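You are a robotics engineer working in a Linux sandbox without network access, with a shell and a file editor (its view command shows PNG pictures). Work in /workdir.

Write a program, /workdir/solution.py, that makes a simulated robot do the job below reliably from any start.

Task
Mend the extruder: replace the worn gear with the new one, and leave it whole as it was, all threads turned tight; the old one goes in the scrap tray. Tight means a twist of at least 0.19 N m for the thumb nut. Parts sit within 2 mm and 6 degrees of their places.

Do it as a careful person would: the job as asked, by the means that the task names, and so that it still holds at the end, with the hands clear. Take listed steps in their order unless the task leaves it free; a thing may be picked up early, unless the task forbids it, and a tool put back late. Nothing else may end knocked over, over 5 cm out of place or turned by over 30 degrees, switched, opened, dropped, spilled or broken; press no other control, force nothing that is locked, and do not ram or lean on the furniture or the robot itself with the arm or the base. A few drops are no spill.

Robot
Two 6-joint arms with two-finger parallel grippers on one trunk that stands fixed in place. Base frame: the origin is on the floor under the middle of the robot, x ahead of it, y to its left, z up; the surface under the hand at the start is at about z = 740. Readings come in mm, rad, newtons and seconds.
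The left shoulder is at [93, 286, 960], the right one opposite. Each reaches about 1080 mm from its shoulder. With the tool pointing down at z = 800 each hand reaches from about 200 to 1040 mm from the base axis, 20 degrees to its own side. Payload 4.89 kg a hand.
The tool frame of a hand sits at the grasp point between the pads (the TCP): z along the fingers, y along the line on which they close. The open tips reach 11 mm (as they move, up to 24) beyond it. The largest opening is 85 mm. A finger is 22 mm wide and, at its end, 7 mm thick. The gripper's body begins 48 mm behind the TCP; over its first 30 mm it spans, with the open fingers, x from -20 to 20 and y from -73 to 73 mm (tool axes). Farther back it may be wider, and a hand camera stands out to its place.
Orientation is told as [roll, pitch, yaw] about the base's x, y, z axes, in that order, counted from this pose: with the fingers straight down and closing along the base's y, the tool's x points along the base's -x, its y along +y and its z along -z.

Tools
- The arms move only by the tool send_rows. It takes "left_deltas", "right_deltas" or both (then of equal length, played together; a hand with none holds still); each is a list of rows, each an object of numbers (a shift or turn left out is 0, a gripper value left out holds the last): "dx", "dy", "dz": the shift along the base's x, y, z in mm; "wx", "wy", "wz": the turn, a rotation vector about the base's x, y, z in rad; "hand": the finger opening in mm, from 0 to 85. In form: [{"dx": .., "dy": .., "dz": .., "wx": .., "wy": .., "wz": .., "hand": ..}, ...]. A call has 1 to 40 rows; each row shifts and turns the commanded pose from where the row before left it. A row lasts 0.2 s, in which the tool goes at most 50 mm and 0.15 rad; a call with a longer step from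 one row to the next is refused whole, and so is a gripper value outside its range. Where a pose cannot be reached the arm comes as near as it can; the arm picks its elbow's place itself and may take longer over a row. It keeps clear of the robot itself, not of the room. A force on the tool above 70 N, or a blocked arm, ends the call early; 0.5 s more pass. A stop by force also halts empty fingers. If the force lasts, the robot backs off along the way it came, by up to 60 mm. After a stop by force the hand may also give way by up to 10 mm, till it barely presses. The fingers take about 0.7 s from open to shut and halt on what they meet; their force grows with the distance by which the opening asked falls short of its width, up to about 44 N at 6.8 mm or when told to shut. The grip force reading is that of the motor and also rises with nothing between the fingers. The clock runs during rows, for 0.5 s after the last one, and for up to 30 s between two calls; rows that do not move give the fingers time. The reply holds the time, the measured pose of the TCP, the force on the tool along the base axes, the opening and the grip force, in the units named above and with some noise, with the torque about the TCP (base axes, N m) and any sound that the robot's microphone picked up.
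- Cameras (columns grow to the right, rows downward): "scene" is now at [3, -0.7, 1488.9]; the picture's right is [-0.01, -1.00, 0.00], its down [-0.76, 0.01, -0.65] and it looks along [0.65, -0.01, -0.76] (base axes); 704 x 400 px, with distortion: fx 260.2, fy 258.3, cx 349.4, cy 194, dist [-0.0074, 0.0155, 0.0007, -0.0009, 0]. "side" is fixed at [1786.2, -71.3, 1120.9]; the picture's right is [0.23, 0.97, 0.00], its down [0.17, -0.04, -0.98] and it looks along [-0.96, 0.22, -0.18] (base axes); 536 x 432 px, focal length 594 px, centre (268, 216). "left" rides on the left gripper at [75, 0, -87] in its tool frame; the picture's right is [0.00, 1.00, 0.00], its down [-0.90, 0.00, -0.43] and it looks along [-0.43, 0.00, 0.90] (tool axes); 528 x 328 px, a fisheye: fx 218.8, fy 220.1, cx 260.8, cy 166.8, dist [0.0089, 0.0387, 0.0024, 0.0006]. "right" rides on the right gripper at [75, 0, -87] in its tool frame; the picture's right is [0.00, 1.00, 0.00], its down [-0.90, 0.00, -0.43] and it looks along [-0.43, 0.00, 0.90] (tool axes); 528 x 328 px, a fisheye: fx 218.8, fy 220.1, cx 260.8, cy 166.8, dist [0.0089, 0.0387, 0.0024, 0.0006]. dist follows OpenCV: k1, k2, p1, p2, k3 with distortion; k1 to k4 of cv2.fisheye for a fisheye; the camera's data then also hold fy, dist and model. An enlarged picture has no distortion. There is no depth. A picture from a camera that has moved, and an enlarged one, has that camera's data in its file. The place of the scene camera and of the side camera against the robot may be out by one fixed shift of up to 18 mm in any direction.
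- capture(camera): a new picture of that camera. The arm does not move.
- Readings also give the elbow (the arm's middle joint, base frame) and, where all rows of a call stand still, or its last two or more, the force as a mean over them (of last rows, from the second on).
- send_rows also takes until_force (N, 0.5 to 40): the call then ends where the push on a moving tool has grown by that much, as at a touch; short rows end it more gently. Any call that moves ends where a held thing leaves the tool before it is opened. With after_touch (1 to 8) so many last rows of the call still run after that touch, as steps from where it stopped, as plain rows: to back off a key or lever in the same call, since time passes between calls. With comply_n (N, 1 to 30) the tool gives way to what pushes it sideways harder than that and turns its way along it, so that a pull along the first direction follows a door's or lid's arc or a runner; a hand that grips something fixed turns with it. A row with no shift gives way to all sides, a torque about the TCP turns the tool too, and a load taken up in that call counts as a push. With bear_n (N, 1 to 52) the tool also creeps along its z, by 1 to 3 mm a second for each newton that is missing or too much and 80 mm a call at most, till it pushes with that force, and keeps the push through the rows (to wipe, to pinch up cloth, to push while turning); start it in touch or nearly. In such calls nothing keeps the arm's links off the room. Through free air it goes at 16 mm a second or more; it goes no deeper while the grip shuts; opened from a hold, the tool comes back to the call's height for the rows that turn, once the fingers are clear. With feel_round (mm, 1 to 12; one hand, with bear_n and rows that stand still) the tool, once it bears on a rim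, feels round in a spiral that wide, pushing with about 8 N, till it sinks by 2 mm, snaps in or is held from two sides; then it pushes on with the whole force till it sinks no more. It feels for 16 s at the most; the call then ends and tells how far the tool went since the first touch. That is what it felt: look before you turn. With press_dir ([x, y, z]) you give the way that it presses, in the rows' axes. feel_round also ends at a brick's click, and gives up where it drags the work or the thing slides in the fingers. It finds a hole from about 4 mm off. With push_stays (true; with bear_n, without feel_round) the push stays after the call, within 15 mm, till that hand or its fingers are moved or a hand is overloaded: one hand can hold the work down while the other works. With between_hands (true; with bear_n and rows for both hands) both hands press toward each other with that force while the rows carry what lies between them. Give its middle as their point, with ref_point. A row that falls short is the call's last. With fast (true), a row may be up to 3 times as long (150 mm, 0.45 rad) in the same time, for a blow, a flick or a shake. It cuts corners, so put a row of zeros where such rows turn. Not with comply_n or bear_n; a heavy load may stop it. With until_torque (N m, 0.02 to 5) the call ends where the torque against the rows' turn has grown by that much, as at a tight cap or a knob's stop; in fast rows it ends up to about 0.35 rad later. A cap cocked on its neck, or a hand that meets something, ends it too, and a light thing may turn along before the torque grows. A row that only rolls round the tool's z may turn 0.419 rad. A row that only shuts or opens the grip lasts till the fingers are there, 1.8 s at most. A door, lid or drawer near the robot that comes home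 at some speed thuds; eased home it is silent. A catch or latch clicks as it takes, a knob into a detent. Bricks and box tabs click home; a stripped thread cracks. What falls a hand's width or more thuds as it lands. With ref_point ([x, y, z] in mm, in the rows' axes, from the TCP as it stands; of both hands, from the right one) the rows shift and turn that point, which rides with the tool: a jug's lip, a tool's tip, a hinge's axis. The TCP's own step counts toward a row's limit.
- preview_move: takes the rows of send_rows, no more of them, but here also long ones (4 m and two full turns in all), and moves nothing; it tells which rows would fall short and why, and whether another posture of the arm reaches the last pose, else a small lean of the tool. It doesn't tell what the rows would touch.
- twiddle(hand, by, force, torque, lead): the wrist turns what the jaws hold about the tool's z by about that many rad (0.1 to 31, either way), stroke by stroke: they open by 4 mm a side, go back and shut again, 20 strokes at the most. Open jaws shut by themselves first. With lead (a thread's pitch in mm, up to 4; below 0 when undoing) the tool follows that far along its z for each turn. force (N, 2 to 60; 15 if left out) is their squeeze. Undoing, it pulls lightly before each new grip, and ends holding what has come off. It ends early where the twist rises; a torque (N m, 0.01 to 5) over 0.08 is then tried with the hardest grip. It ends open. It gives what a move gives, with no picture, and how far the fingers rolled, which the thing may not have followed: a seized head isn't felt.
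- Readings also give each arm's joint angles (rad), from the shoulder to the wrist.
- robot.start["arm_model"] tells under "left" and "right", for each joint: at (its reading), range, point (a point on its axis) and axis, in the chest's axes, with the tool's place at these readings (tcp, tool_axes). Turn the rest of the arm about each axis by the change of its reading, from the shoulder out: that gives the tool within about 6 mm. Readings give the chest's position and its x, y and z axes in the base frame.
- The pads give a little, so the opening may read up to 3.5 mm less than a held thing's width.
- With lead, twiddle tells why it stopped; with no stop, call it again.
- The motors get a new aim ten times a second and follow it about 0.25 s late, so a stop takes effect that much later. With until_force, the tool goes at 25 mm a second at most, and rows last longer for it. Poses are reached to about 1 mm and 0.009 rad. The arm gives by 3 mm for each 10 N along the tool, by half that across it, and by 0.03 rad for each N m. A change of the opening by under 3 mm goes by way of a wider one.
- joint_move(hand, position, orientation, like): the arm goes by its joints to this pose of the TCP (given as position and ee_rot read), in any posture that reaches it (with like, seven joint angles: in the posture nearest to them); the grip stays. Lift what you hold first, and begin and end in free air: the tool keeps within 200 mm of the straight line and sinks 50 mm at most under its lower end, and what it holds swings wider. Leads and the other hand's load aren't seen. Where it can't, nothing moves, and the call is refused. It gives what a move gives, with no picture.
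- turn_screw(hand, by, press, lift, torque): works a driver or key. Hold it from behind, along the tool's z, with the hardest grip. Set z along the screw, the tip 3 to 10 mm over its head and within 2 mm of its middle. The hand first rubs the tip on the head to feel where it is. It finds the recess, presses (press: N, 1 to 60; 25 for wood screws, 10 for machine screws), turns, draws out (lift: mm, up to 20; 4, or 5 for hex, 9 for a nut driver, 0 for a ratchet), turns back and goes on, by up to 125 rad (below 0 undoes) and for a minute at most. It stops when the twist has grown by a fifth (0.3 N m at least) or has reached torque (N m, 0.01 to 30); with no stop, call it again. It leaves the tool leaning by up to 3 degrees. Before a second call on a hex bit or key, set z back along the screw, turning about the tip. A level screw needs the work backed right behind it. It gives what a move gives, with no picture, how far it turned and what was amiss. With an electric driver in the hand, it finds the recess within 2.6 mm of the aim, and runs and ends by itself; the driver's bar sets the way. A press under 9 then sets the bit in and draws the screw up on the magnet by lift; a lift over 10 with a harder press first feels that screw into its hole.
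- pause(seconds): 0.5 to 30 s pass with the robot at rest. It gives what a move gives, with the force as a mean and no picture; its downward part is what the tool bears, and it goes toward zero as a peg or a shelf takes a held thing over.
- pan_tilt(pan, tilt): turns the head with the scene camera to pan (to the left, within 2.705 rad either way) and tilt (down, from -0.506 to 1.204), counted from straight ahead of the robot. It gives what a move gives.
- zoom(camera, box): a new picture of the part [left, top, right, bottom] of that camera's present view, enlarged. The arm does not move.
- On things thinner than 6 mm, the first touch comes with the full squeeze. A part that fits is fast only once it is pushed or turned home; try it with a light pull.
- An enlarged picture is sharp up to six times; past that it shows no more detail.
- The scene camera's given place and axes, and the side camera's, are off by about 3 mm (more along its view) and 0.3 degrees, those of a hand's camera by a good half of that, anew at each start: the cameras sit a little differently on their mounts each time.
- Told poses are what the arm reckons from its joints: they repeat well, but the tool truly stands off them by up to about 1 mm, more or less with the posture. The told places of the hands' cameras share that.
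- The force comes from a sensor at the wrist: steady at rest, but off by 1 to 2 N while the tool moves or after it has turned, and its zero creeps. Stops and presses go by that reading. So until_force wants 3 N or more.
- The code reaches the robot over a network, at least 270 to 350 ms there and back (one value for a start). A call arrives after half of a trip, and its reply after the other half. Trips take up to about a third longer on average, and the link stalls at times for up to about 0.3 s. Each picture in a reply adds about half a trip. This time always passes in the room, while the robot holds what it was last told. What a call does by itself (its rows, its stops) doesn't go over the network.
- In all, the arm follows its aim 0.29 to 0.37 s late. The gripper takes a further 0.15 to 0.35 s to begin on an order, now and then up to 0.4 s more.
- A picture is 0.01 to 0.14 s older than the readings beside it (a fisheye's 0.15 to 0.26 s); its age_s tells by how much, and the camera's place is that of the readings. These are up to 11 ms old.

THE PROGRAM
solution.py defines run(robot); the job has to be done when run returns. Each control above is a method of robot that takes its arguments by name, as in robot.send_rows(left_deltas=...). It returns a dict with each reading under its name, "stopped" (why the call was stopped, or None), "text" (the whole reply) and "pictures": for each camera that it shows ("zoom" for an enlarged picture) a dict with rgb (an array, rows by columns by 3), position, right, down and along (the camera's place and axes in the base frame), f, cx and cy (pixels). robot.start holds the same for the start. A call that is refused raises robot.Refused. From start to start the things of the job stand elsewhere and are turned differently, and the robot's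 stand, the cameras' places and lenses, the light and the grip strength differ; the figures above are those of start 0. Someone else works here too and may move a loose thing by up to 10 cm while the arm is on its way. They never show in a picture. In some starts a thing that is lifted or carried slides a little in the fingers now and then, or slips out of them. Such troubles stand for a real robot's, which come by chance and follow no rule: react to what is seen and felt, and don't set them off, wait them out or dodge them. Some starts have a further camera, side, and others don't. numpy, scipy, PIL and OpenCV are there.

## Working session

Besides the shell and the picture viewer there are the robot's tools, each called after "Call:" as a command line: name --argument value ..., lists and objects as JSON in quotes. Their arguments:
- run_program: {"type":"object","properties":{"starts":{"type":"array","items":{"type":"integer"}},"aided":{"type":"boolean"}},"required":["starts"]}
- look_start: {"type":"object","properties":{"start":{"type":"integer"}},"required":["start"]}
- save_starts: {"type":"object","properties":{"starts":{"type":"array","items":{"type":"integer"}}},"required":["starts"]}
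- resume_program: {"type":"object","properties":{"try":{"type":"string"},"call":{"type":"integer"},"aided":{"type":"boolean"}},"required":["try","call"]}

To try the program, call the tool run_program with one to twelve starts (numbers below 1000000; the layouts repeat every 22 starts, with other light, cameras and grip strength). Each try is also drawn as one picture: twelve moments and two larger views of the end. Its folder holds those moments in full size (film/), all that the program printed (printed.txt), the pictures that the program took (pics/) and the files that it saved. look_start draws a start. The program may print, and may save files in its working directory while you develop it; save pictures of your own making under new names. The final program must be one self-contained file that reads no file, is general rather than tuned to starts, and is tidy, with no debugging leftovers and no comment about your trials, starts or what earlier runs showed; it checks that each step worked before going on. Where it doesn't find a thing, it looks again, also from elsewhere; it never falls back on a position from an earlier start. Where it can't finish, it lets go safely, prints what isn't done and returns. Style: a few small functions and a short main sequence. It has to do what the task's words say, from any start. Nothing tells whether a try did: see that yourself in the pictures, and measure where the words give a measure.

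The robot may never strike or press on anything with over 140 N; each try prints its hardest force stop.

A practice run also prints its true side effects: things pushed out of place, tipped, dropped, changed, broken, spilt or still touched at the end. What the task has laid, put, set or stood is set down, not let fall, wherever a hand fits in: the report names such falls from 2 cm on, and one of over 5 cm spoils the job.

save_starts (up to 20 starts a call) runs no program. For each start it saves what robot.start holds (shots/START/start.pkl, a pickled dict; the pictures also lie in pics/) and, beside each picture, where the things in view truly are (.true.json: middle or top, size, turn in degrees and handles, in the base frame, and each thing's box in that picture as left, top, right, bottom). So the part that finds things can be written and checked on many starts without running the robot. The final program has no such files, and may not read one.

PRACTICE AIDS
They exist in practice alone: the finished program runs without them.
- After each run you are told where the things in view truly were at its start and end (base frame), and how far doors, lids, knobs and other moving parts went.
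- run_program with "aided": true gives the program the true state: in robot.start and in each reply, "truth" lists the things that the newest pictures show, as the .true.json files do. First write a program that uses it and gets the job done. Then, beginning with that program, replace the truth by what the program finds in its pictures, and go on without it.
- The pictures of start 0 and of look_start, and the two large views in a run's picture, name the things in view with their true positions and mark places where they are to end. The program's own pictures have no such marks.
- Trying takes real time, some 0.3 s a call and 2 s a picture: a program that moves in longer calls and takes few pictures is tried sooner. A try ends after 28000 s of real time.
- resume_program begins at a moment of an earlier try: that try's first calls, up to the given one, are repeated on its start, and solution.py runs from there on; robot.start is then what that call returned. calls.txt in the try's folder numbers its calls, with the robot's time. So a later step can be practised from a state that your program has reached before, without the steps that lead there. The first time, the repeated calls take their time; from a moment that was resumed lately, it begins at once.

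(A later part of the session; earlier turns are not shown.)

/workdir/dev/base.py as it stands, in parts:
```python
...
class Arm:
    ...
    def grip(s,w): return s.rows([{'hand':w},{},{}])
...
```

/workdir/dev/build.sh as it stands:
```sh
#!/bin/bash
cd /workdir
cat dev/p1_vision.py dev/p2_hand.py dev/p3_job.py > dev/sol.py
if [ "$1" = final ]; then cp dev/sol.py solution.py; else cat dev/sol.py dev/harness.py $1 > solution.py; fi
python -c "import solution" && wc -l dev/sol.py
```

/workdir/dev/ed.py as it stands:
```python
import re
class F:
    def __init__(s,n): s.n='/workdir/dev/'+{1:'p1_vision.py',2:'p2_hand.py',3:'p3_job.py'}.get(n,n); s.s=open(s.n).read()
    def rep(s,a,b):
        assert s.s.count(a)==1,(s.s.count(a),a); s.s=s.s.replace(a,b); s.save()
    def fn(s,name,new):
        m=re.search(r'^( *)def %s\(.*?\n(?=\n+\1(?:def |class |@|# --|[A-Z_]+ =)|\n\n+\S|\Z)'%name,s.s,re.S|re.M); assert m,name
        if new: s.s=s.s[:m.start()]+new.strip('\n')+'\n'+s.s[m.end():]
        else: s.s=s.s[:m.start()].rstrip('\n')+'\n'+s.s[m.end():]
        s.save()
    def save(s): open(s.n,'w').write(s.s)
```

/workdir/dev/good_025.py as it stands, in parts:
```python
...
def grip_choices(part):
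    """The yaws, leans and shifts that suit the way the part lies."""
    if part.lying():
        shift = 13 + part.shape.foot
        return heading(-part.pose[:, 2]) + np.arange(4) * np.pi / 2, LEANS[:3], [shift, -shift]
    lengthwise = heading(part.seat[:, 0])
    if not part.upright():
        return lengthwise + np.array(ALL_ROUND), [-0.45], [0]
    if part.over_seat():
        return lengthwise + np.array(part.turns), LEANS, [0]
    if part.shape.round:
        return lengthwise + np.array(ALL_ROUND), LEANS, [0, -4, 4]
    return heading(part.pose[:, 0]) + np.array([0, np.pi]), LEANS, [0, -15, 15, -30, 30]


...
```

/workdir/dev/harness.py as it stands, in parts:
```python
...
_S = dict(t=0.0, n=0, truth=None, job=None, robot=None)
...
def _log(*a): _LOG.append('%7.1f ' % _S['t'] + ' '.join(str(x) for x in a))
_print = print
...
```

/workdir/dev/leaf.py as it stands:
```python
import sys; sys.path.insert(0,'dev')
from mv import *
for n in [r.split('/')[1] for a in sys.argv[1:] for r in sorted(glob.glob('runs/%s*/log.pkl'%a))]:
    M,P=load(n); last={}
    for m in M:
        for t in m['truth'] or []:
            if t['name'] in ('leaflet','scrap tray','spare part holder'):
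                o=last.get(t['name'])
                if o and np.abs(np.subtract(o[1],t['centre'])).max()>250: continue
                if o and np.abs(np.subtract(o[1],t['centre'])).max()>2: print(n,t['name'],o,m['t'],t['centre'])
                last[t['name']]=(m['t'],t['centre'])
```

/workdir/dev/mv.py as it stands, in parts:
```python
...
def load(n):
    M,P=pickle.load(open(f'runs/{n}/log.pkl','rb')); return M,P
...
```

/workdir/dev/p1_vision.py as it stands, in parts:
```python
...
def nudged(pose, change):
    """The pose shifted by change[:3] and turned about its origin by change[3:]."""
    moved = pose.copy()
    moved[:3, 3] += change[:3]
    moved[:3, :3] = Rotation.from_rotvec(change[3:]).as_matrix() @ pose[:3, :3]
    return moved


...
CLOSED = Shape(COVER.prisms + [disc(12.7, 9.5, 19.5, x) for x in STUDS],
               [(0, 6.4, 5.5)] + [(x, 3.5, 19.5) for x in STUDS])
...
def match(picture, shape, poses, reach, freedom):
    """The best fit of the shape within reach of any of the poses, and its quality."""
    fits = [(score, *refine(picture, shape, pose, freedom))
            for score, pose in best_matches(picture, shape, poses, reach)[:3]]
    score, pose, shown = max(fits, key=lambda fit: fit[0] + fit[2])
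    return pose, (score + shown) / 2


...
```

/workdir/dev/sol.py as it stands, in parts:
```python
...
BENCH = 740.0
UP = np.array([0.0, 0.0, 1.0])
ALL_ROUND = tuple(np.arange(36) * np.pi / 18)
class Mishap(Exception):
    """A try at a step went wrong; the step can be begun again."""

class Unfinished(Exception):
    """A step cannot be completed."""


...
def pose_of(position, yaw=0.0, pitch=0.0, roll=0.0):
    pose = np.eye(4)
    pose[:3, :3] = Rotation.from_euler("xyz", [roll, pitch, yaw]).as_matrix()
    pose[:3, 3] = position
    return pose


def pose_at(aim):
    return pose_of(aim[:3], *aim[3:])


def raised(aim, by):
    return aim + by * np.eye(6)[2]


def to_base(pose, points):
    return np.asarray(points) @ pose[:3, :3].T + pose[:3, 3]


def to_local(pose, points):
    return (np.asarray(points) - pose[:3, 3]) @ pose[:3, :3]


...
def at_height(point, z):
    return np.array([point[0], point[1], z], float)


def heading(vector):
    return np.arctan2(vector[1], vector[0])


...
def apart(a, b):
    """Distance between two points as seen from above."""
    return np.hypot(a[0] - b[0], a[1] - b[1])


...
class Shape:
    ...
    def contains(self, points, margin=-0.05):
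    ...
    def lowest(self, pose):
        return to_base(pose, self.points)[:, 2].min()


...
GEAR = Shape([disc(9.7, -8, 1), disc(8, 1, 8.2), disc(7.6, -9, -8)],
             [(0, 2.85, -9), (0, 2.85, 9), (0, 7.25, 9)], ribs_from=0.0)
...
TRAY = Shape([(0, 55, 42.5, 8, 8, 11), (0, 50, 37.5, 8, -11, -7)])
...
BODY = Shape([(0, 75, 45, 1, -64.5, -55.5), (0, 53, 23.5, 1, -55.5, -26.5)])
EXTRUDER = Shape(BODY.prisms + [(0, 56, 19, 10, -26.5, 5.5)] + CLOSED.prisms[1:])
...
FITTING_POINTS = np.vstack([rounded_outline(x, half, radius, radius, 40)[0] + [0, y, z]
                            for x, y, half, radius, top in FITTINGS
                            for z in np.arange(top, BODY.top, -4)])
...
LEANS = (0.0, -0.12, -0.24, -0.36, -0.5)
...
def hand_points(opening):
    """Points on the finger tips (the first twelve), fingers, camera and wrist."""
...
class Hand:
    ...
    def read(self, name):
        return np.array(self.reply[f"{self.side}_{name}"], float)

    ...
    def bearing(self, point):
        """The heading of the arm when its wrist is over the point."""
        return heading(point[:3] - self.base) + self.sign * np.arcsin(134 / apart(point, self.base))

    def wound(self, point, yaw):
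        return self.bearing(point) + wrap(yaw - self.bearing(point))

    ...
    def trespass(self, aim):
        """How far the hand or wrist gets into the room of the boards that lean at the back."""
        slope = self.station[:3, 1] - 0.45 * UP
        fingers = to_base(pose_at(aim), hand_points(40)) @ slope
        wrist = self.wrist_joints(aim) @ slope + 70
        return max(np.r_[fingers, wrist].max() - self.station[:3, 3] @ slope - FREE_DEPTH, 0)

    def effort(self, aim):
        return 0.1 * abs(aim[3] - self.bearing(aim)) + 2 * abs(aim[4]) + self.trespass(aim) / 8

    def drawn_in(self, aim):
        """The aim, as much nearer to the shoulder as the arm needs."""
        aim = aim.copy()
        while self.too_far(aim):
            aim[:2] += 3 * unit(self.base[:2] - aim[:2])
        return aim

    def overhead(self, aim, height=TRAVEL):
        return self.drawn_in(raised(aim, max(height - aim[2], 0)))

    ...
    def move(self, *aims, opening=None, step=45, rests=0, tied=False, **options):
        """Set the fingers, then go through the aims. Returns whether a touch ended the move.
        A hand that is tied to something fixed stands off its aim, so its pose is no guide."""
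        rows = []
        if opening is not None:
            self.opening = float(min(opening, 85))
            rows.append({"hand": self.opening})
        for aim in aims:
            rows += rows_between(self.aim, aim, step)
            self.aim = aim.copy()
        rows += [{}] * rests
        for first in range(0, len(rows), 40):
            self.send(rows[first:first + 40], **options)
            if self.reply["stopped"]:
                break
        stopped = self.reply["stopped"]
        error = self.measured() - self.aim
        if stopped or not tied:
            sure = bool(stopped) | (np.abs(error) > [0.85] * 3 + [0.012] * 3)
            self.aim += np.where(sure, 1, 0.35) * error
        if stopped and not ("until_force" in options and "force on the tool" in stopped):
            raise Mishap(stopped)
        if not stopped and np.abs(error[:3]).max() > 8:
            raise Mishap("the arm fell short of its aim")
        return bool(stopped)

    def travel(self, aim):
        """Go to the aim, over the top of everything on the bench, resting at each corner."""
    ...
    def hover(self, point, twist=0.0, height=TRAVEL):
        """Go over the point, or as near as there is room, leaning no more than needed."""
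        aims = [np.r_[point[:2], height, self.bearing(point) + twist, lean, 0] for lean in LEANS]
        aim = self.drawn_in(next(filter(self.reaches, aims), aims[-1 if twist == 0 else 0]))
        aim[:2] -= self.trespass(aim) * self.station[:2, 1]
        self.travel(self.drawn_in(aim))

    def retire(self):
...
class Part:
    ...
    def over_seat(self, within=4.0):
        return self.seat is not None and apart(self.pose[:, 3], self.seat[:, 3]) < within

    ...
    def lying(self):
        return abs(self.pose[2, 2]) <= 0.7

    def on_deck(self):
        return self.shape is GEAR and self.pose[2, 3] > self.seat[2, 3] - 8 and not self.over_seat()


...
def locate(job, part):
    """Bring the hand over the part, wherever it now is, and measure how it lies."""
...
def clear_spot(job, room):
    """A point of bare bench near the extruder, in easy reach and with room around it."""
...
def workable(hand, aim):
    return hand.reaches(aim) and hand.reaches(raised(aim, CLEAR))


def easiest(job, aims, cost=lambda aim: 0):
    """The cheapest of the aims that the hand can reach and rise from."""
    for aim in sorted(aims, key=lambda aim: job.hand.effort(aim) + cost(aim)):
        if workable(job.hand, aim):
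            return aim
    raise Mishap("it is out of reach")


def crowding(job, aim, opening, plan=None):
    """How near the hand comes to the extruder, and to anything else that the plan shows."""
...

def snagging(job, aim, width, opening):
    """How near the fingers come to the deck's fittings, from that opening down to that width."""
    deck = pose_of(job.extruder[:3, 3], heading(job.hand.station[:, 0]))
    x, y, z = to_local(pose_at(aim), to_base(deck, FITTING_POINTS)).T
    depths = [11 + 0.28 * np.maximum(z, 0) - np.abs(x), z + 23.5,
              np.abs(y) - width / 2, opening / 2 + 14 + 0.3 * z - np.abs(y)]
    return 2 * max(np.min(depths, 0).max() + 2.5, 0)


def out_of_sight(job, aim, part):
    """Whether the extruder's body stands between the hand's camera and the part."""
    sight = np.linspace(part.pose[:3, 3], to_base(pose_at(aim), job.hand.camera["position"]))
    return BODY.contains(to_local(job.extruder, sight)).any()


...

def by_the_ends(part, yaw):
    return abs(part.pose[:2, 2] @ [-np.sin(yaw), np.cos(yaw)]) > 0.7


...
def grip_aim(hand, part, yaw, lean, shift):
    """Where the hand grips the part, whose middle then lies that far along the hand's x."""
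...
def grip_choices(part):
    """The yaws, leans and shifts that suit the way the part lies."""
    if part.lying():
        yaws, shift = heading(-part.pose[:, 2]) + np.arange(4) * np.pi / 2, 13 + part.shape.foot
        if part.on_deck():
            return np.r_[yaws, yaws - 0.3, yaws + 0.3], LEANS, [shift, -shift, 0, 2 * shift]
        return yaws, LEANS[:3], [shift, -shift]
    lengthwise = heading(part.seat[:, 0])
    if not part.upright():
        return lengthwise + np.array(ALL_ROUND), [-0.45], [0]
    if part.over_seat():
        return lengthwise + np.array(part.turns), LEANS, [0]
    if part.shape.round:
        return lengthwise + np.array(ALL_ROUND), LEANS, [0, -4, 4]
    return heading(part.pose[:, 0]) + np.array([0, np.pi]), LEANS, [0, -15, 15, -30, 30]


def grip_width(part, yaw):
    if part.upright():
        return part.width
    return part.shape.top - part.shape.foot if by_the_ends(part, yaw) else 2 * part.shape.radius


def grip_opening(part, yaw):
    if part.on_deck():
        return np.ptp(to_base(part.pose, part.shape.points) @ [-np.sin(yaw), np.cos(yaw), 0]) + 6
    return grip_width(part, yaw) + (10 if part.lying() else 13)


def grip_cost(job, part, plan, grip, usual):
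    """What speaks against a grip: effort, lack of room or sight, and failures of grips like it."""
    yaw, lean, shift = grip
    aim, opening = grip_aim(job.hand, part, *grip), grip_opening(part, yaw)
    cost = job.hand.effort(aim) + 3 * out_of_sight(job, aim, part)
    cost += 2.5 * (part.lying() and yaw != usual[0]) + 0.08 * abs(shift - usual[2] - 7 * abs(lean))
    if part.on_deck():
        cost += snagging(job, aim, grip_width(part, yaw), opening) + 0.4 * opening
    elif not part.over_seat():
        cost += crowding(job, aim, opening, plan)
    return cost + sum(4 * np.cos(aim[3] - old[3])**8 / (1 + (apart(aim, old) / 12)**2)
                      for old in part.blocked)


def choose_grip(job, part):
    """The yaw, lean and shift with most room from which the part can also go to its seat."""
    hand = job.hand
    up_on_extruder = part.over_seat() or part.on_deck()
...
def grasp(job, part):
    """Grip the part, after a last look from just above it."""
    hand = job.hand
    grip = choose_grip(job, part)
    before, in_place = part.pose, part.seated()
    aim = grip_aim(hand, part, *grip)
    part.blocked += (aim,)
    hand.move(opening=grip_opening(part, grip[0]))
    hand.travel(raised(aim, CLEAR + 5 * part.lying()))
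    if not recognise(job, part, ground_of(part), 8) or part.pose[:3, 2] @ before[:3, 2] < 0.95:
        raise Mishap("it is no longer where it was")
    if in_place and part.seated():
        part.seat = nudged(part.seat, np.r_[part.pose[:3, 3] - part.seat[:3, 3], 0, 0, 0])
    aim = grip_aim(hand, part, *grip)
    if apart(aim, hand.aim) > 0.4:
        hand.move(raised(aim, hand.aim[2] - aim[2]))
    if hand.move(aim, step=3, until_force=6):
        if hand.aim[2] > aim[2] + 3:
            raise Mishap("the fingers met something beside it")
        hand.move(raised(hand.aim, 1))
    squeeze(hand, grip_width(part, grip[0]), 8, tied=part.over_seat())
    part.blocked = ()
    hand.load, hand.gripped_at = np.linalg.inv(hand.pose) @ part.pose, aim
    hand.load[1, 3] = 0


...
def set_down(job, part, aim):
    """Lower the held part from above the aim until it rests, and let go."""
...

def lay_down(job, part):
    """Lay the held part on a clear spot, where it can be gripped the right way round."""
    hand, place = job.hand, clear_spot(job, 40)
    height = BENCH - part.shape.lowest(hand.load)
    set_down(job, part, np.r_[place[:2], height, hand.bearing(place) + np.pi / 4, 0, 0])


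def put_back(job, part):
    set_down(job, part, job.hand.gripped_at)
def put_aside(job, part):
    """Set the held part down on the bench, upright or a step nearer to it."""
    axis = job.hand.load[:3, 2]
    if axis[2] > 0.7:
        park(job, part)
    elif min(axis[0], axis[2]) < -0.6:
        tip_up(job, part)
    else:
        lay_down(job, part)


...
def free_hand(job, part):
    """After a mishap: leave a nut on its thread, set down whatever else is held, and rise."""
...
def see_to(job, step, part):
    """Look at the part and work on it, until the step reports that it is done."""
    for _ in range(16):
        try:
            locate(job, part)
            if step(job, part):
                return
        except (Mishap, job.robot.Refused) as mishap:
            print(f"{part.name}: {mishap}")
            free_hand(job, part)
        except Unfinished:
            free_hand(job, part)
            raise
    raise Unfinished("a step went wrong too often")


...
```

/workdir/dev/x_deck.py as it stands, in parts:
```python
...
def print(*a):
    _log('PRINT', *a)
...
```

```bash
cd /workdir; cat > dev/dr.py <<'E'
import sys,re
for n in sys.argv[1:]:
    L=open(f'runs/{n}/log.txt').read().split('\n'); on=False; last=''; print(n)
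    for l in L:
        if 'INJECT' in l: on=True; print(l[:7].strip(),'DROP')
        if not on: continue
        if 'POSE' in l and 'gear' in l.split('[')[0]: last=re.sub(r'\s+',' ',re.sub(r'(\.\d)\d',r'\1',l.split('tilt')[1].split('yaw')[0]+l.split('seat')[1].split('TRUE')[0]))
        if '< choose_grip' in l: print('  ',l[:7].strip(),last,'grip',re.sub(r'\s+',' ',l.split('choose_grip')[1]),end='')
        if 'PRINT' in l and 'Not done' not in l: print(' ->',l.split('PRINT')[1][-28:])
        if 'LOAD' in l: print(' ok')
E
python dev/dr.py 026_start318 026_start321 026_start303 026_start300; python dev/leaf.py 026 | tail -12
```

```text
026_start318
351.9 DROP
   386.0  90.0/-103 [13.1 10.6 0.7 ]  grip  [ 1.35 0. -4. ] ok
407.9 DROP
   426.9  0.0/0 [106.7 123.8 -38. ]  grip  [-0.44 -0.12 0. ] ok
443.3 DROP
   455.0  105.8/-39 [-80.7 138.0 -37.3]  grip  [ 2.47 -0.12 4. ] ok
478.4 DROP
   498.5  90.0/-153 [-167.4 -18.2 -37.3 ]  grip  [0.47 0. 4. ] ok
   536.2  0.0/0 [-124.4 0.2 -38. ]  grip  [-0.61 0. 0. ] ok
553.1 DROP
   598.0  0.0/0 [12.7 -7.4 0. ]  grip  [-0.44 0. 0. ] ok
 ok
   626.8  0.0/0 [0.1 0.1 0. ]  grip  [0.79 0. 0. ] ok
640.5 DROP
   653.1  101.0/87 [-214.6 -94.1 -37.2]  grip  [-1.62 0. 4. ] -> gers met something beside it
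   670.1  104.4/87 [-216.1 -93.5 -39.2 ]  grip  [ 3.08 -0.12 4. ] -> gers met something beside it
   689.7  105.2/88 [-216.3 -92.9 -39.6]  grip  [-1.6 0. 4. ] ok
   728.8  0.0/0 [-150.5 -7.1 -38. ]  grip  [-0.61 0. 0. ] ok
 ok
   755.7  0.0/0 [0.2 0.2 0. ]  grip  [0.79 0. 0. ] ok
770.5 DROP
   782.3  101.9/171 [ -74.8 -119.9 -37.8 ]  grip  [-0.16 0. 4. ] -> gers met something beside it
   797.0  104.5/171 [ -77.3 -120.7 -35.2]  grip  [4.56 0. 4. ] -> gers met something beside it
   813.8  105.3/173 [ -76.7 -120.3 -37.0]  grip  [-0.12 0. 4. ] -> gers met something beside it
   830.4  104.8/171 [ -77.3 -120.4 -36.0]  grip  [1.41 0. 4. ] -> gers met something beside it
   848.4  105.0/172 [ -76.8 -120.7 -38.1]  grip  [-0.15 0. -4. ] -> gers met something beside it
   866.5  104.0/171 [ -77.2 -120.2 -35.2]  grip  [4.56 0. 4. ] -> gers met something beside it
   884.9  105.6/173 [ -76.6 -120.1 -36.2]  grip  [-0.12 0. 4. ] -> gers met something beside it
   902.2  104.7/171 [ -76.9 -120.5 -35.9 ]  grip  [1.41 0. 4. ] -> gers met something beside it
   920.0  105.0/172 [ -76.9 -120.4 -37.6]  grip  [-0.14 0. -4. ] -> gers met something beside it
   936.7  103.5/171 [ -76.7 -120.6 -37.3]  grip  [4.56 0. 4. ] -> gers met something beside it
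   953.1  105.4/173 [ -76.7 -120.4 -36.4]  grip  [-0.13 0. 4. ] -> gers met something beside it
   970.5  104.7/171 [ -76.9 -120.6 -36.1]  grip  [1.42 0. 4. ] -> gers met something beside it
   987.0  105.4/171 [ -76.8 -120.4 -38.1]  grip  [-0.15 0. -4. ] -> gers met something beside it
   1004.8  103.8/172 [ -77.2 -120.6 -36.2]  grip  [4.57 0. 4. ] -> gers met something beside it
   1022.7  105.3/173 [ -76.8 -120.2 -37.1]  grip  [-0.13 0. 4. ] ok
   1059.8  0.0/0 [ -4.6 154.2 -38. ]  grip  [0.26 0. 0. ] ok
 ok
 -> a step went wrong too often.
026_start321
262.8 DROP
   275.3  0.0/0 [107.5 32.2 -38. ]  grip  [-0.26 0. 0. ] ok
292.3 DROP
   325.9  90.0/-76 [ 27.4 -10.3 0.7 ]  grip  [ 1.81 -0.36 4. ] -> it is no longer where it was
   365.0  90.0/-76 [27.4 -9.7 0.7 ]  grip  [ 5.25 -0.24 8. ] ok
390.1 DROP
   423.9  90.0/-12 [-5.5 16.6 0.7 ]  grip  [7.95 0. 8. ] ok
448.4 DROP
   467.8  0.0/0 [ 70.8 64.5 -38. ]  grip  [-0.26 0. 0. ] ok
   500.4  0.0/0 [-195.6 95.8 -38. ]  grip  [-0.08 0. 0. ] ok
519.5 DROP
   531.9  90.0/34 [-87.0 5.1 -37.3 ]  grip  [-2.55 0. -4. ] ok
   572.7  0.0/0 [ -33.5 -197.2 -38. ]  grip  [-0.61 0. 0. ] ok
 ok
   602.5  0.0/0 [-0. -0.1 0. ]  grip  [0.79 0. 0. ] ok
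616.5 DROP
   637.0  90.0/140 [103.8 111.5 -37.3 ]  grip  [-0.7 0. 4. ] ok
   672.9  0.0/0 [-19.5 154.6 -38. ]  grip  [0.09 0. 0. ] ok
 ok
   699.8  0.0/0 [0.1 0.3 0. ]  grip  [0.79 0. 0. ] ok
714.5 DROP
   747.3  90.0/160 [13.9 -7.4 0.7 ]  grip  [-0.35 -0.36 4. ] ok
   783.0  0.0/0 [-21.3 141.2 -38. ]  grip  [0.79 0. 0. ] ok
 ok
 ->  Stopped, because test over.
026_start303
311.3 DROP
   324.2  90.0/-58 [-100.9 -59.1 -37.3 ]  grip  [2.13 0. 4. ] -> gers met something beside it
   342.7  90.0/-58 [-100.8 -58.7 -37.3 ]  grip  [3.69 0. 4. ] ok
372.1 DROP
 -> the worn gear was not found.
026_start300
259.0 DROP
 -> the worn gear was not found.
026_start307 scrap tray (310.3, [851.0, 70.0, 751.0]) 330.3 [846.0, 55.0, 751.0]
026_start318 leaflet (679.1, [598.0, -266.0, 873.0]) 689.7 [596.0, -269.0, 873.0]
026_start318 scrap tray (961.7, [808.0, -198.0, 751.0]) 970.5 [808.0, -201.0, 751.0]
026_start318 scrap tray (1013.3, [809.0, -202.0, 751.0]) 1022.7 [813.0, -203.0, 751.0]
026_start321 scrap tray (507.8, [691.0, 135.0, 751.0]) 526.0 [678.0, 120.0, 751.0]
```

```bash
cd /workdir; python dev/lg.py 026_start311 505 520 '#' | tail -3; python dev/lg.py 026_start307 634 647 '#|choose' | tail -3; python dev/lg.py 026_start307 470 484 '#|choose' | tail -3; a=$(grep -E '^ +(41[0-9]|42[0-4])\.[0-9] +M[0-9]+' runs/026_start307/log.txt | grep -oE 'M[0-9]+' | tr -d M | tail -2); b=$(grep -E '^ +(78[0-9])\.[0-9] +M[0-9]+' runs/026_start318/log.txt | grep -oE 'M[0-9]+' | tr -d M | tail -2| head -1); c=$(grep -E '^ +(65[0-4])\.[0-9] +M[0-9]+' runs/026_start318/log.txt | grep -oE 'M[0-9]+' | tr -d M | tail -1); python dev/mv.py 026_start307 $a 026_start318 $b $c
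```

```text
 510.4 #191 n8 [809.4 249.0 1009.4] y-0.049 F -4 -2 0 w 49.9 g 0.0 
 518.2 #193 n17 [520.4 -328.8 1009.6] [-0.005 -0.122 -0.861] F 0 3 -1 w 49.9 g 0.0 
 519.9 #194 n1 h57.9 [520.7 -328.9 1009.6] [-0.007 -0.121 -0.862] F 0 2 -1 w 58.0 g 0.1 
 636.1 < choose_grip [2.02 0. -4.]
 640.9 #289 n1 h29.4 [862.0 166.9 867.3] y0.433 F 0 0 -2 w 29.1 g 0.1 | stops so far: 1 the hardest at 70 N
 645.3 #290 n17 [866.5 174.0 810.4] [-0.021 0.005 2.018] F 1 5 15 w 30.4 g 3.3 | stops so far: 1 the hardest at 70 N
 474.1 < choose_grip [2.03 0. 4.]
 478.7 #208 n1 h29.4 [862.1 167.5 867.5] y0.454 F 0 0 0 w 30.1 g 0.2 
 482.8 #209 n17 [867.8 164.9 811.9] y2.026 F 0 0 -1 w 30.1 g 0.0 STOP stopped in row 17 (left hand): the force on the tool passed its limit at 70 N (the readings are from after the | stops so far: 1 the hardest at 70 N
```

View /workdir/pics/a.png

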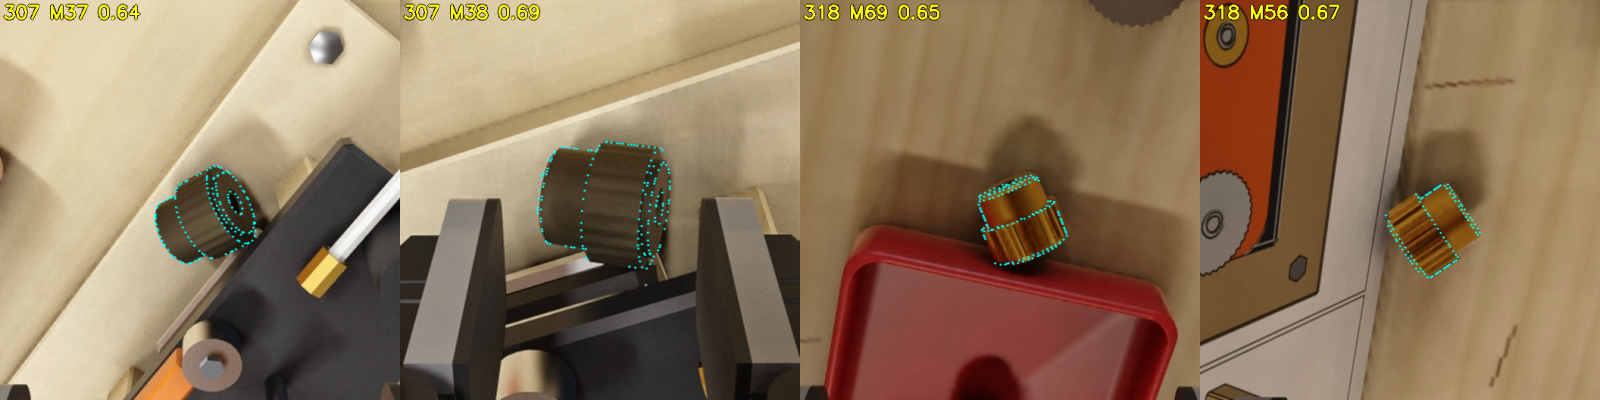

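```bash
cd /workdir/dev; python - <<'E'
from ed import F
F(1).rep('''class Unfinished(Exception):''','''class FellShort(Mishap):
    """The arm stopped short of its aim without touching anything."""


class Unfinished(Exception):''')
F(1).rep("stopped short of its aim without touching anything","came only as near to its aim as it could")
F(2).rep('raise Mishap("the arm fell short of its aim")','raise FellShort("the arm fell short of its aim")')
F(2).rep("""        self.travel(self.drawn_in(aim))
""","""        with suppress(FellShort):
            self.travel(self.drawn_in(aim))
""")
F(3).fn('snagging','''
def snagging(job, aim, width, opening):
    """How near the fingers come to the deck's fittings and the tray's rim as they close."""
    deck = pose_of(job.extruder[:3, 3], heading(job.hand.station[:, 0]))
    points = to_base(deck, FITTING_POINTS)
    if job.tray.pose is not None:
        points = np.r_[points, to_base(job.tray.pose, TRAY.points)]
    x, y, z = to_local(pose_at(aim), points).T
    depths = [11 + 0.28 * np.clip(z, 0, 32) - np.abs(x), z + 23.5,
              np.abs(y) - width / 2, opening / 2 + 14 + 0.3 * z - np.abs(y)]
    return 2 * max(np.min(depths, 0).max() + 2.5, 0)
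''')
F(3).rep("""        yaws, shift = heading(-part.pose[:, 2]) + np.arange(4) * np.pi / 2, 13 + part.shape.foot
        if part.on_deck():
            return np.r_[yaws, yaws - 0.3, yaws + 0.3], LEANS, [shift, -shift, 0, 2 * shift]
        return yaws, LEANS[:3], [shift, -shift]
""","""        shift = 13 + part.shape.foot
        return heading(-part.pose[:, 2]) + np.arange(24) * np.pi / 12, LEANS, [shift, -shift, 0, 8]
""")
F(3).fn('grip_opening','''
def extent(part, yaw):
    return np.ptp(to_base(part.pose, part.shape.points) @ closing_line(yaw))


def grip_opening(part, yaw):
    return extent(part, yaw) + 7 if part.lying() or part.on_deck() else grip_width(part, yaw) + 13
''')
F(3).fn('by_the_ends','''
def closing_line(yaw):
    return np.array([-np.sin(yaw), np.cos(yaw), 0])


def by_the_ends(part, yaw):
    return abs(part.pose[:3, 2] @ closing_line(yaw)) > 0.75
''')
F(3).fn('grip_cost','''
def grip_cost(job, part, plan, grip, usual):
    """What speaks against a grip: effort, lack of room or sight, and failures of grips like it."""
    yaw, lean, shift = grip
    aim = grip_aim(job.hand, part, *grip)
    width, opening = grip_width(part, yaw), grip_opening(part, yaw)
    cost = (job.hand.effort(aim) + 3 * out_of_sight(job, aim, part)
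            + 0.08 * abs(shift - usual[2] - 7 * abs(lean)))
    if part.lying():
        cost += 2.5 * (yaw != usual[0]) + 0.4 * (extent(part, yaw) - width)
    if not part.over_seat():
        cost += snagging(job, aim, width, opening)
    if plan is not None:
        cost += crowding(job, aim, opening, plan)
    return cost + sum(4 * np.cos(aim[3] - old[3])**8 / (1 + (apart(aim, old) / 12)**2)
                      for old in part.blocked)
''')
F(3).fn('squeeze','''
def squeeze(hand, width, by, *aims, tied=True, askew=0.0):
    """Ask the fingers for that much less than the width, and go on to the aims. A part that is
    gripped askew may stay so much wider."""
    hand.move(*aims, opening=width - by, tied=tied)
    if not -2.5 <= hand.read("grip_width") - width <= 2.5 + askew:
        raise Mishap("the fingers did not close on it")
''')
F(3).rep("""    squeeze(hand, grip_width(part, grip[0]), 8, tied=part.over_seat())
""","""    width = grip_width(part, grip[0])
    askew = part.lying() * (extent(part, grip[0]) - width)
    squeeze(hand, width, 8, tied=part.over_seat(), askew=askew)
""")
F(3).fn('lay_down','''
def lay_down(job, part):
    """Lay the held part on a clear spot, where it can be gripped the right way round."""
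    hand, lean = job.hand, job.hand.gripped_at[4]
    place = clear_spot(job, 40)
    height = BENCH - part.shape.lowest(pose_of([0, 0, 0], 0, lean) @ hand.load)
    set_down(job, part, np.r_[place[:2], height, hand.bearing(place) + np.pi / 4, lean, 0])
''')
F(3).rep("elif min(axis[0], axis[2]) < -0.6:","elif min(axis[0], axis[2]) < -0.6 and abs(axis[1]) < 0.35:")
F(3).rep("for _ in range(16):","for _ in range(24):")
E
cat > x_wall.py <<'E'

# ---- fault injection: lay the gears askew against walls and on the deck
_rng = np.random.default_rng()
def topple(job, part):
    if part.lying(): return True
    grasp(job, part)
    hand = job.hand
    place = clear_spot(job, 40)
    h = BENCH - part.shape.lowest(pose_of([0, 0, 0], 0, 1.0) @ hand.load) + 9
    aim = easiest(job, [np.r_[place[:2], h, hand.wound(place, y), 1.0, 0] for y in ALL_ROUND], lambda aim: crowding(job, aim, 40) - apart(to_base(pose_at(aim), 242 * UP), job.extruder[:, 3]) / 100)
    set_down(job, part, aim)
    return False
def wall(job, part):
    hand = job.hand
    if not part.lying(): return topple(job, part)
    grasp(job, part)
    if hand.load[0, 2] > -0.9 or abs(hand.gripped_at[4]) > 0.01: lay_down(job, part); return False
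    kind = _rng.choice(['tray', 'plate', 'plate', 'deck'])
    for _ in range(20000):
        frame, level = (job.tray.pose, BENCH) if kind == 'tray' else (job.extruder, 749 if kind == 'plate' else 777.7)
        xy = _rng.uniform(-1, 1, 2) * dict(tray=[70, 60], plate=[68, 40], deck=[25, 10])[kind]
        spot = at_height(to_base(frame, [*xy, 0]), level + 10.3); yaw = hand.wound(spot, _rng.uniform(-3, 3))
        aim = np.r_[spot - to_base(pose_of([0, 0, 0], yaw), hand.load[:3, 3]), yaw, 0, 0]
        pose = pose_at(aim) @ hand.load
        obst = np.r_[to_base(pose_of(job.extruder[:3, 3], heading(hand.station[:, 0])), FITTING_POINTS), to_base(job.tray.pose, TRAY.points)]
        if kind == 'plate': obst = np.r_[obst, to_base(job.extruder, BODY.walls[1][0])]
        if kind == 'tray' and (np.abs(xy) < [55, 43]).all() or kind == 'plate' and (np.abs(xy) < [53, 23]).all(): continue
        if kind == 'tray' and (EXTRUDER.contains(to_local(job.extruder, spot), 15) or hand.trespass(aim) > 0): continue
        obst[:, 2] = pose[2, 3]
        if GEAR.contains(to_local(pose, obst), 0.7).any() or not GEAR.contains(to_local(pose, obst), 2.5).any(): continue
        while snagging(job, aim, 19, 25) > 2 or kind != 'deck' and BODY.contains(to_local(job.extruder, to_base(pose_at(aim), hand_points(25))), 1.5).any(): aim[2] += 1
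        if workable(hand, aim) and aim[2] - level < (48 if kind != 'plate' else 58): break
    hand.travel(raised(aim, 20)); hand.move(aim, step=4, until_force=5)
    part.pose, hand.load = pose, None
    _log('INJECT', part.name, kind)
    hand.move(opening=24, rests=3); hand.travel(hand.overhead(hand.aim)); free_hand(job, part)
    return True
_see = see_to
def see_to(job, step, part):
    if step is scrap:
        locate(job, job.tray)
        for _ in range(3): _see(job, wall, part)
    if part is job.new_gear:
        for _ in range(3): _see(job, wall, part); _see(job, step, part)
        raise Unfinished('test over')
    _see(job, step, part)
def print(*a):
    _log('PRINT', *a)
    if str(a[0]).startswith(('Stopped', 'Trace')) or 'Error' in str(a[0]): _print('%.0f' % _S['t'], str(a[0])[-700:])
E
cd ..; dev/build.sh dev/x_wall.py; awk 'length>100' dev/sol.py; sed -i "s/print(l\[:7\].strip(),'DROP')/print(l[:7].strip(),'DROP',l.split()[-1])/" dev/dr.py
```

```text
1352 dev/sol.py
```

Call:
run_program --starts '[300,303,307,311,318,321]' --aided true

```text
start 300: the program ran to its end; ended at 1309 s after 582 calls; force stops 0; side effects: none; picture: runs/027_start300/film.png
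truly, at the start (base frame, mm): new gear middle [619.0, 129.0, 749.0], turned -11.0 degrees; extruder cover middle [760.0, 39.0, 804.0], turned 135.0 degrees; thumb nut middle [791.0, 8.0, 817.0], turned 135.0 degrees; thumb nut middle [730.0, 69.0, 817.0], turned 135.0 degrees; worn gear middle [760.0, 39.0, 787.0], turned 135.0 degrees; scrap top [860.0, -143.0, 744.0], turned 110.0 degrees; leaflet middle [487.0, -153.0, 873.0], turned 136.0 degrees; contour slice middle [875.0, -331.0, 745.0], turned 135.0 degrees; scrap tray middle [860.0, -143.0, 751.0], turned 110.0 degrees; spare part holder middle [513.0, 46.0, 750.0], turned 135.0 degrees; contour slice middle [930.0, -276.0, 745.0], turned 135.0 degrees
truly, at the end (base frame, mm): new gear middle [760.0, 39.0, 787.0], turned -43.0 degrees; extruder cover middle [688.0, 207.0, 745.0], turned 170.0 degrees; thumb nut middle [626.0, 7.0, 747.0], turned -64.0 degrees; thumb nut middle [678.0, -46.0, 747.0], turned -74.0 degrees; worn gear middle [859.0, -142.0, 753.0], turned -146.0 degrees; scrap top [860.0, -143.0, 744.0], turned 110.0 degrees; leaflet middle [487.0, -153.0, 873.0], turned 136.0 degrees; green cloth middle [416.0, -770.0, 903.0], its own corners [[652.0, -787.0, 905.0], [411.0, -544.0, 903.0], [191.0, -751.0, 905.0], [433.0, -994.0, 903.0]], 100% lying open
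1303 Stopped, because test over.

start 303: the program ran to its end; ended at 1337 s after 610 calls; force stops 0; side effects: none; picture: runs/027_start303/film.png
truly, at the start (base frame, mm): new gear middle [589.0, -16.0, 749.0], turned 166.0 degrees; extruder cover middle [795.0, 74.0, 804.0], turned 135.0 degrees; thumb nut middle [826.0, 44.0, 817.0], turned 135.0 degrees; thumb nut middle [765.0, 105.0, 817.0], turned 135.0 degrees; scrap top [761.0, -75.0, 744.0], turned 58.0 degrees; leaflet middle [560.0, -162.0, 873.0], turned 135.0 degrees; spare part holder middle [548.0, 81.0, 750.0], turned 135.0 degrees; scrap tray middle [761.0, -75.0, 751.0], turned 58.0 degrees
truly, at the end (base frame, mm): new gear middle [589.0, -16.0, 749.0], turned 166.0 degrees; extruder cover middle [582.0, 227.0, 746.0], turned -156.0 degrees; thumb nut middle [692.0, 179.0, 747.0], turned -53.0 degrees; thumb nut middle [692.0, 11.0, 747.0], turned -62.0 degrees; worn gear middle [802.0, 120.0, 758.0], turned 55.0 degrees; scrap top [761.0, -75.0, 744.0], turned 58.0 degrees; green cloth middle [452.0, -735.0, 903.0], its own corners [[688.0, -752.0, 905.0], [446.0, -509.0, 903.0], [227.0, -716.0, 905.0], [468.0, -959.0, 903.0]], 100% lying open; leaflet middle [560.0, -162.0, 873.0], turned 135.0 degrees
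1329 Stopped, because a step went wrong too often.

start 307: the program ran to its end; ended at 26 s after 16 calls; force stops 0; side effects: none; picture: runs/027_start307/film.png
truly, at the start (base frame, mm): new gear middle [858.0, 275.0, 749.0], turned 52.0 degrees; extruder cover middle [902.0, 180.0, 804.0], turned 135.0 degrees; thumb nut middle [932.0, 150.0, 817.0], turned 135.0 degrees; thumb nut middle [871.0, 211.0, 817.0], turned 135.0 degrees; worn gear middle [902.0, 180.0, 787.0], turned 135.0 degrees; scrap top [851.0, 70.0, 744.0], turned 46.0 degrees; leaflet middle [722.0, -111.0, 873.0], turned 133.0 degrees; spare part holder middle [654.0, 187.0, 750.0], turned 135.0 degrees
truly, at the end (base frame, mm): new gear middle [858.0, 275.0, 749.0], turned 52.0 degrees; extruder cover middle [902.0, 180.0, 804.0], turned 135.0 degrees; thumb nut middle [932.0, 150.0, 817.0], turned 135.0 degrees; thumb nut middle [871.0, 211.0, 817.0], turned 135.0 degrees; worn gear middle [902.0, 180.0, 787.0], turned 135.0 degrees; scrap top [851.0, 70.0, 744.0], turned 46.0 degrees; green cloth middle [558.0, -629.0, 903.0], its own corners [[794.0, -645.0, 905.0], [553.0, -403.0, 903.0], [333.0, -610.0, 905.0], [574.0, -853.0, 903.0]], 100% lying open
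20 Stopped, because the hand's camera does not make out the extruder.

start 311: the program ran to its end; ended at 1140 s after 503 calls; force stops 0; side effects: none; picture: runs/027_start311/film.png
truly, at the start (base frame, mm): new gear middle [649.0, -59.0, 758.0], turned -12.0 degrees; extruder cover middle [704.0, -53.0, 804.0], turned -135.0 degrees; thumb nut middle [734.0, -22.0, 817.0], turned -135.0 degrees; thumb nut middle [673.0, -83.0, 817.0], turned -135.0 degrees; worn gear middle [704.0, -53.0, 787.0], turned -135.0 degrees; scrap top [839.0, 45.0, 744.0], turned 151.0 degrees; spare part holder middle [697.0, -300.0, 750.0], turned -135.0 degrees; leaflet middle [915.0, -282.0, 873.0], turned -133.0 degrees
truly, at the end (base frame, mm): new gear middle [678.0, -17.0, 758.0], turned -61.0 degrees; extruder cover middle [490.0, -161.0, 745.0], turned 140.0 degrees; thumb nut middle [600.0, -156.0, 747.0], turned 15.0 degrees; thumb nut middle [624.0, 25.0, 747.0], turned 36.0 degrees; worn gear middle [839.0, 41.0, 754.0], turned 73.0 degrees; scrap top [839.0, 45.0, 744.0], turned 151.0 degrees; spare part holder middle [697.0, -300.0, 750.0], turned -135.0 degrees
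1131 Stopped, because a step went wrong too often.

start 318: the program ran to its end; ended at 1066 s after 442 calls; force stops 0; side effects: none; picture: runs/027_start318/film.png
truly, at the start (base frame, mm): new gear middle [706.0, -32.0, 749.0], turned -77.0 degrees; extruder cover middle [831.0, -32.0, 804.0], turned 135.0 degrees; thumb nut middle [861.0, -62.0, 817.0], turned 135.0 degrees; thumb nut middle [800.0, -1.0, 817.0], turned 135.0 degrees; worn gear middle [831.0, -32.0, 787.0], turned 135.0 degrees; scrap top [805.0, -195.0, 744.0], turned 136.0 degrees; leaflet middle [600.0, -264.0, 873.0], turned 134.0 degrees; scrap tray middle [805.0, -195.0, 751.0], turned 136.0 degrees; contour slice middle [946.0, -401.0, 745.0], turned 135.0 degrees; contour slice middle [1001.0, -347.0, 745.0], turned 135.0 degrees; spare part holder middle [583.0, -25.0, 750.0], turned 135.0 degrees
truly, at the end (base frame, mm): new gear middle [831.0, -32.0, 787.0], turned -21.0 degrees; extruder cover middle [625.0, 73.0, 745.0], turned 160.0 degrees; thumb nut middle [711.0, 56.0, 747.0], turned -134.0 degrees; thumb nut middle [720.0, -100.0, 747.0], turned -64.0 degrees; worn gear middle [809.0, -198.0, 754.0], turned -141.0 degrees; scrap top [805.0, -196.0, 744.0], turned 136.0 degrees; leaflet middle [600.0, -264.0, 873.0], turned 134.0 degrees
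1058 Stopped, because test over.

start 321: the program ran to its end; ended at 958 s after 411 calls; force stops 0; side effects: none; picture: runs/027_start321/film.png
truly, at the start (base frame, mm): new gear middle [635.0, 276.0, 749.0], turned 178.0 degrees; extruder cover middle [831.0, 180.0, 804.0], turned 135.0 degrees; thumb nut middle [861.0, 150.0, 817.0], turned 135.0 degrees; thumb nut middle [800.0, 211.0, 817.0], turned 135.0 degrees; worn gear middle [831.0, 180.0, 787.0], turned 135.0 degrees; scrap top [691.0, 135.0, 744.0], turned -43.0 degrees; leaflet middle [595.0, -56.0, 873.0], turned 135.0 degrees; scrap tray middle [691.0, 135.0, 751.0], turned -43.0 degrees; spare part holder middle [583.0, 187.0, 750.0], turned 135.0 degrees
truly, at the end (base frame, mm): new gear middle [831.0, 181.0, 787.0], turned 53.0 degrees; extruder cover middle [801.0, 344.0, 745.0], turned -180.0 degrees; thumb nut middle [727.0, 283.0, 747.0], turned -54.0 degrees; thumb nut middle [792.0, 53.0, 747.0], turned -75.0 degrees; worn gear middle [693.0, 136.0, 754.0], turned -113.0 degrees; scrap top [691.0, 135.0, 744.0], turned -43.0 degrees; green cloth middle [487.0, -629.0, 903.0], its own corners [[723.0, -645.0, 905.0], [482.0, -403.0, 903.0], [262.0, -610.0, 905.0], [503.0, -853.0, 903.0]], 100% lying open
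951 Stopped, because test over.
```

```bash
cd /workdir; python dev/lg.py 027_start307 0 30 'M[0-9]|#' | cut -c1-150; echo; python dev/lg.py 026_start307 0 18 'M[0-9]'; python dev/mv.py 027_start307 0 1 2 3
```

```text
 1.3 #1 pan_tilt pan=0.0 tilt=0.75
 1.3 M0 CLOSED q 0.89 [918.29 186.91 804.5] yaw -45.2 
 1.3 M1 CLOSED q 0.29 [768.12 90.51 804.5] yaw 39.5 
 5.9 #6 n3 [607.4 -148.8 1119.7] y-0.002 F 0 0 1 w 85.2 g 0.1 
 8.7 #7 n9 [479.8 -419.3 1120.1] y-0.002 F 0 0 0 w 85.2 g 0.0 
 12.6 #8 n14 [918.1 187.6 907.4] y-0.115 F 0 0 0 w 85.2 g 0.0 
 12.6 M2 CLOSED q 0.49 [900.6 182.99 804.5] yaw -44.8 
 15.3 #10 n5 [918.3 187.5 867.2] y0.286 F 0 0 0 w 85.2 g 0.1 
 15.3 M3 CLOSED q 0.44 [900.27 181.15 804.5] yaw -44.1 
 17.6 #12 n4 [918.3 187.5 867.3] y0.565 F 1 0 -1 w 85.2 g 0.1 
 17.6 M4 CLOSED q 0.47 [901.47 180.96 804.5] yaw -41.7 
 20.0 #14 n4 [918.2 187.6 868.3] y0.763 F 0 0 -1 w 85.2 g 0.1 
 22.4 #15 n7 [851.6 205.1 1119.9] y0.763 F -1 0 -2 w 85.2 g 0.1 
 25.9 #16 n12 [479.0 420.5 1119.5] y0.0 F 0 0 -1 w 85.2 g 0.0 

 1.3 M0 CLOSED q 0.89 [918.4 186.93 804.5] yaw 134.7 
 1.3 M1 CLOSED q 0.29 [766.99 88.89 804.5] yaw 43.1 
 12.8 M2 CLOSED q 0.52 [901.52 182.33 804.5] yaw 135.3 
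 17.9 M3 NUT q 0.80 [871.91 209.33 811.58] tilt 0.5/-40 yaw -54.6 
```

View /workdir/pics/a.png

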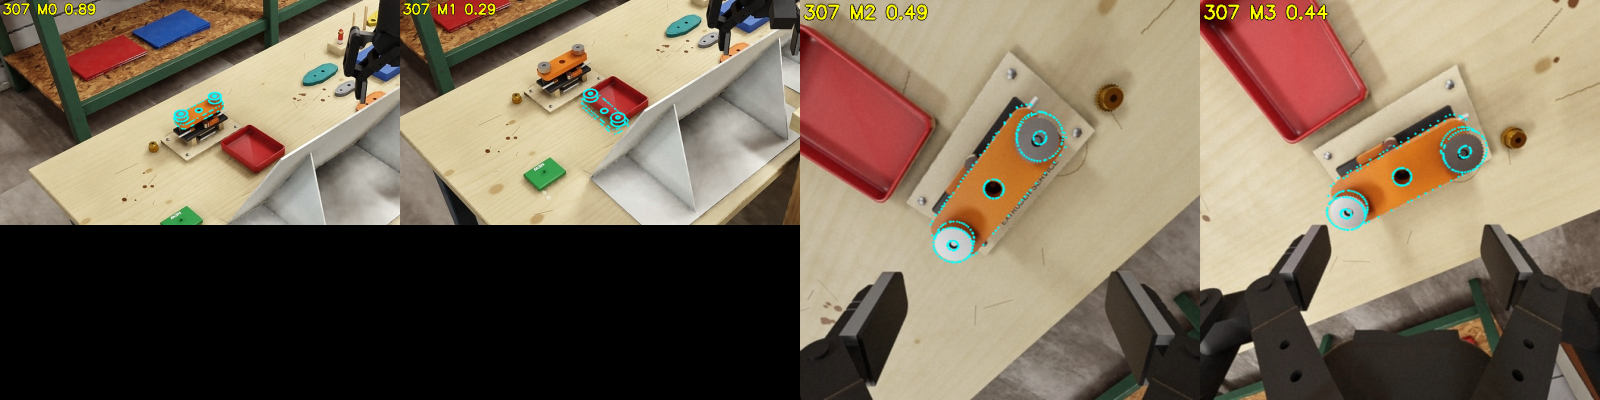

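```bash
cd /workdir; grep -h CAM runs/026_start307/log.txt; grep -h CAM runs/0[12]*/log.txt | sed 's/\[/ /g;s/\]/ /g' | awk '{print $5}' | sort -n | awk '{a[NR]=$1} END{print NR, a[1],a[3],a[int(NR/2)],a[NR-2],a[NR]}'; dev/py <<'E'
rows=[]
for f in sorted(glob.glob('runs/02[0-7]_*/log.pkl')):
    n=f.split('/')[1]; M,_=load(n)
    ms=[m for m in M if m['shape']=='CLOSED' and m['hand'] is not None]
    if not ms: continue
    m=ms[0]; p=pic(m); r=[m['q'],ms[-1]['q']]
    for dz in (0,-5,5):
        poses=[nudged(x,[0,0,dz,0,0,0]) for x in m['poses']]
        pose,q=match(p,CLOSED,poses,m['reach'],(3,3,6,0,0,.2)); r+=[q,pose[2,3]-804.5]
    r.append(min([x['q'] for x in M if x['shape']=='NUT'][:3] or [9]))
    r.append(max(x['q'] for x in M if x['hand'] is None))
    rows.append(r)
    if r[0]<.65: print(n,np.array(r))
R=np.array(rows); print(len(R),R.min(0),np.median(R,0))
E
```

```text
   25.6   CAM [-75.26  -0.39  91.61] [16.88  4.6   0.  ]
87 -3.56 -1.72 86.5 90.6 91.61
020_start178 [ 0.61  0.95  0.86 -4.64  0.95 -4.67  0.78 -4.64  0.88  0.89]
026_start307 [ 0.52  0.94  0.79 -6.43  0.87 -6.46  0.72 -6.03  0.8   0.89]
027_start307 [ 0.49  0.47  0.78 -6.52  0.88 -6.52  0.74 -6.3   9.    0.89]
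44 [ 0.49  0.47  0.78 -6.52  0.76 -6.52  0.61 -6.3   0.8   0.79] [ 0.91  0.97  0.91 -0.58  0.87 -0.64  0.82 -0.56  0.94  0.87]
```

```bash
cd /workdir; cat > dev/dr2.py <<'E'
import sys,re,glob
for f in sorted(glob.glob(f'runs/{sys.argv[1]}_*/log.txt')):
    out=''
    for l in open(f):
        if 'INJECT' in l: out+=f' | {l[:5].strip()} {l.split()[-1]} '
        if not out: continue
        if 'PRINT' in l and 'Not done' not in l:
            t=l.split('PRINT')[1]; out+='B' if 'beside' in t else 'W' if 'no longer' in t else 'C' if 'not close' in t else 'L' if 'left the tool' in t else 'R' if 'reach' in t else '['+t.strip()[-22:]+']'
        if 'LOAD' in l: out+='+'
    print(f.split('/')[1],out)
E
python dev/dr2.py 027
```

```text
027_start300  | 371 plate WW++ | 480 deck ++ | 550 plate +++ | 670 plate +++++L+++ | 913 deck +++++ | 1041 plate WWW++L+L+++[ed, because test over.]
027_start303  | 373 plate +L+ | 426 plate +L++ | 525 plate BWBBWWBBBWBBBWBBBWBBBBWB[ went wrong too often.]
027_start307 
027_start311  | 315 deck W+L+L+ | 437 plate ++ | 511 plate ++LBWWBBWBBWBBBBBBBWBBBBWB[ went wrong too often.]
027_start318  | 404 tray ++ | 463 plate ++ | 532 plate +++ | 641 plate +++++ | 764 plate +++++++ | 951 deck +L+++[ed, because test over.]
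027_start321  | 308 deck ++ | 361 plate ++ | 428 plate +++ | 541 deck C++++++ | 723 deck ++++++ | 880 tray +++[ed, because test over.]
```

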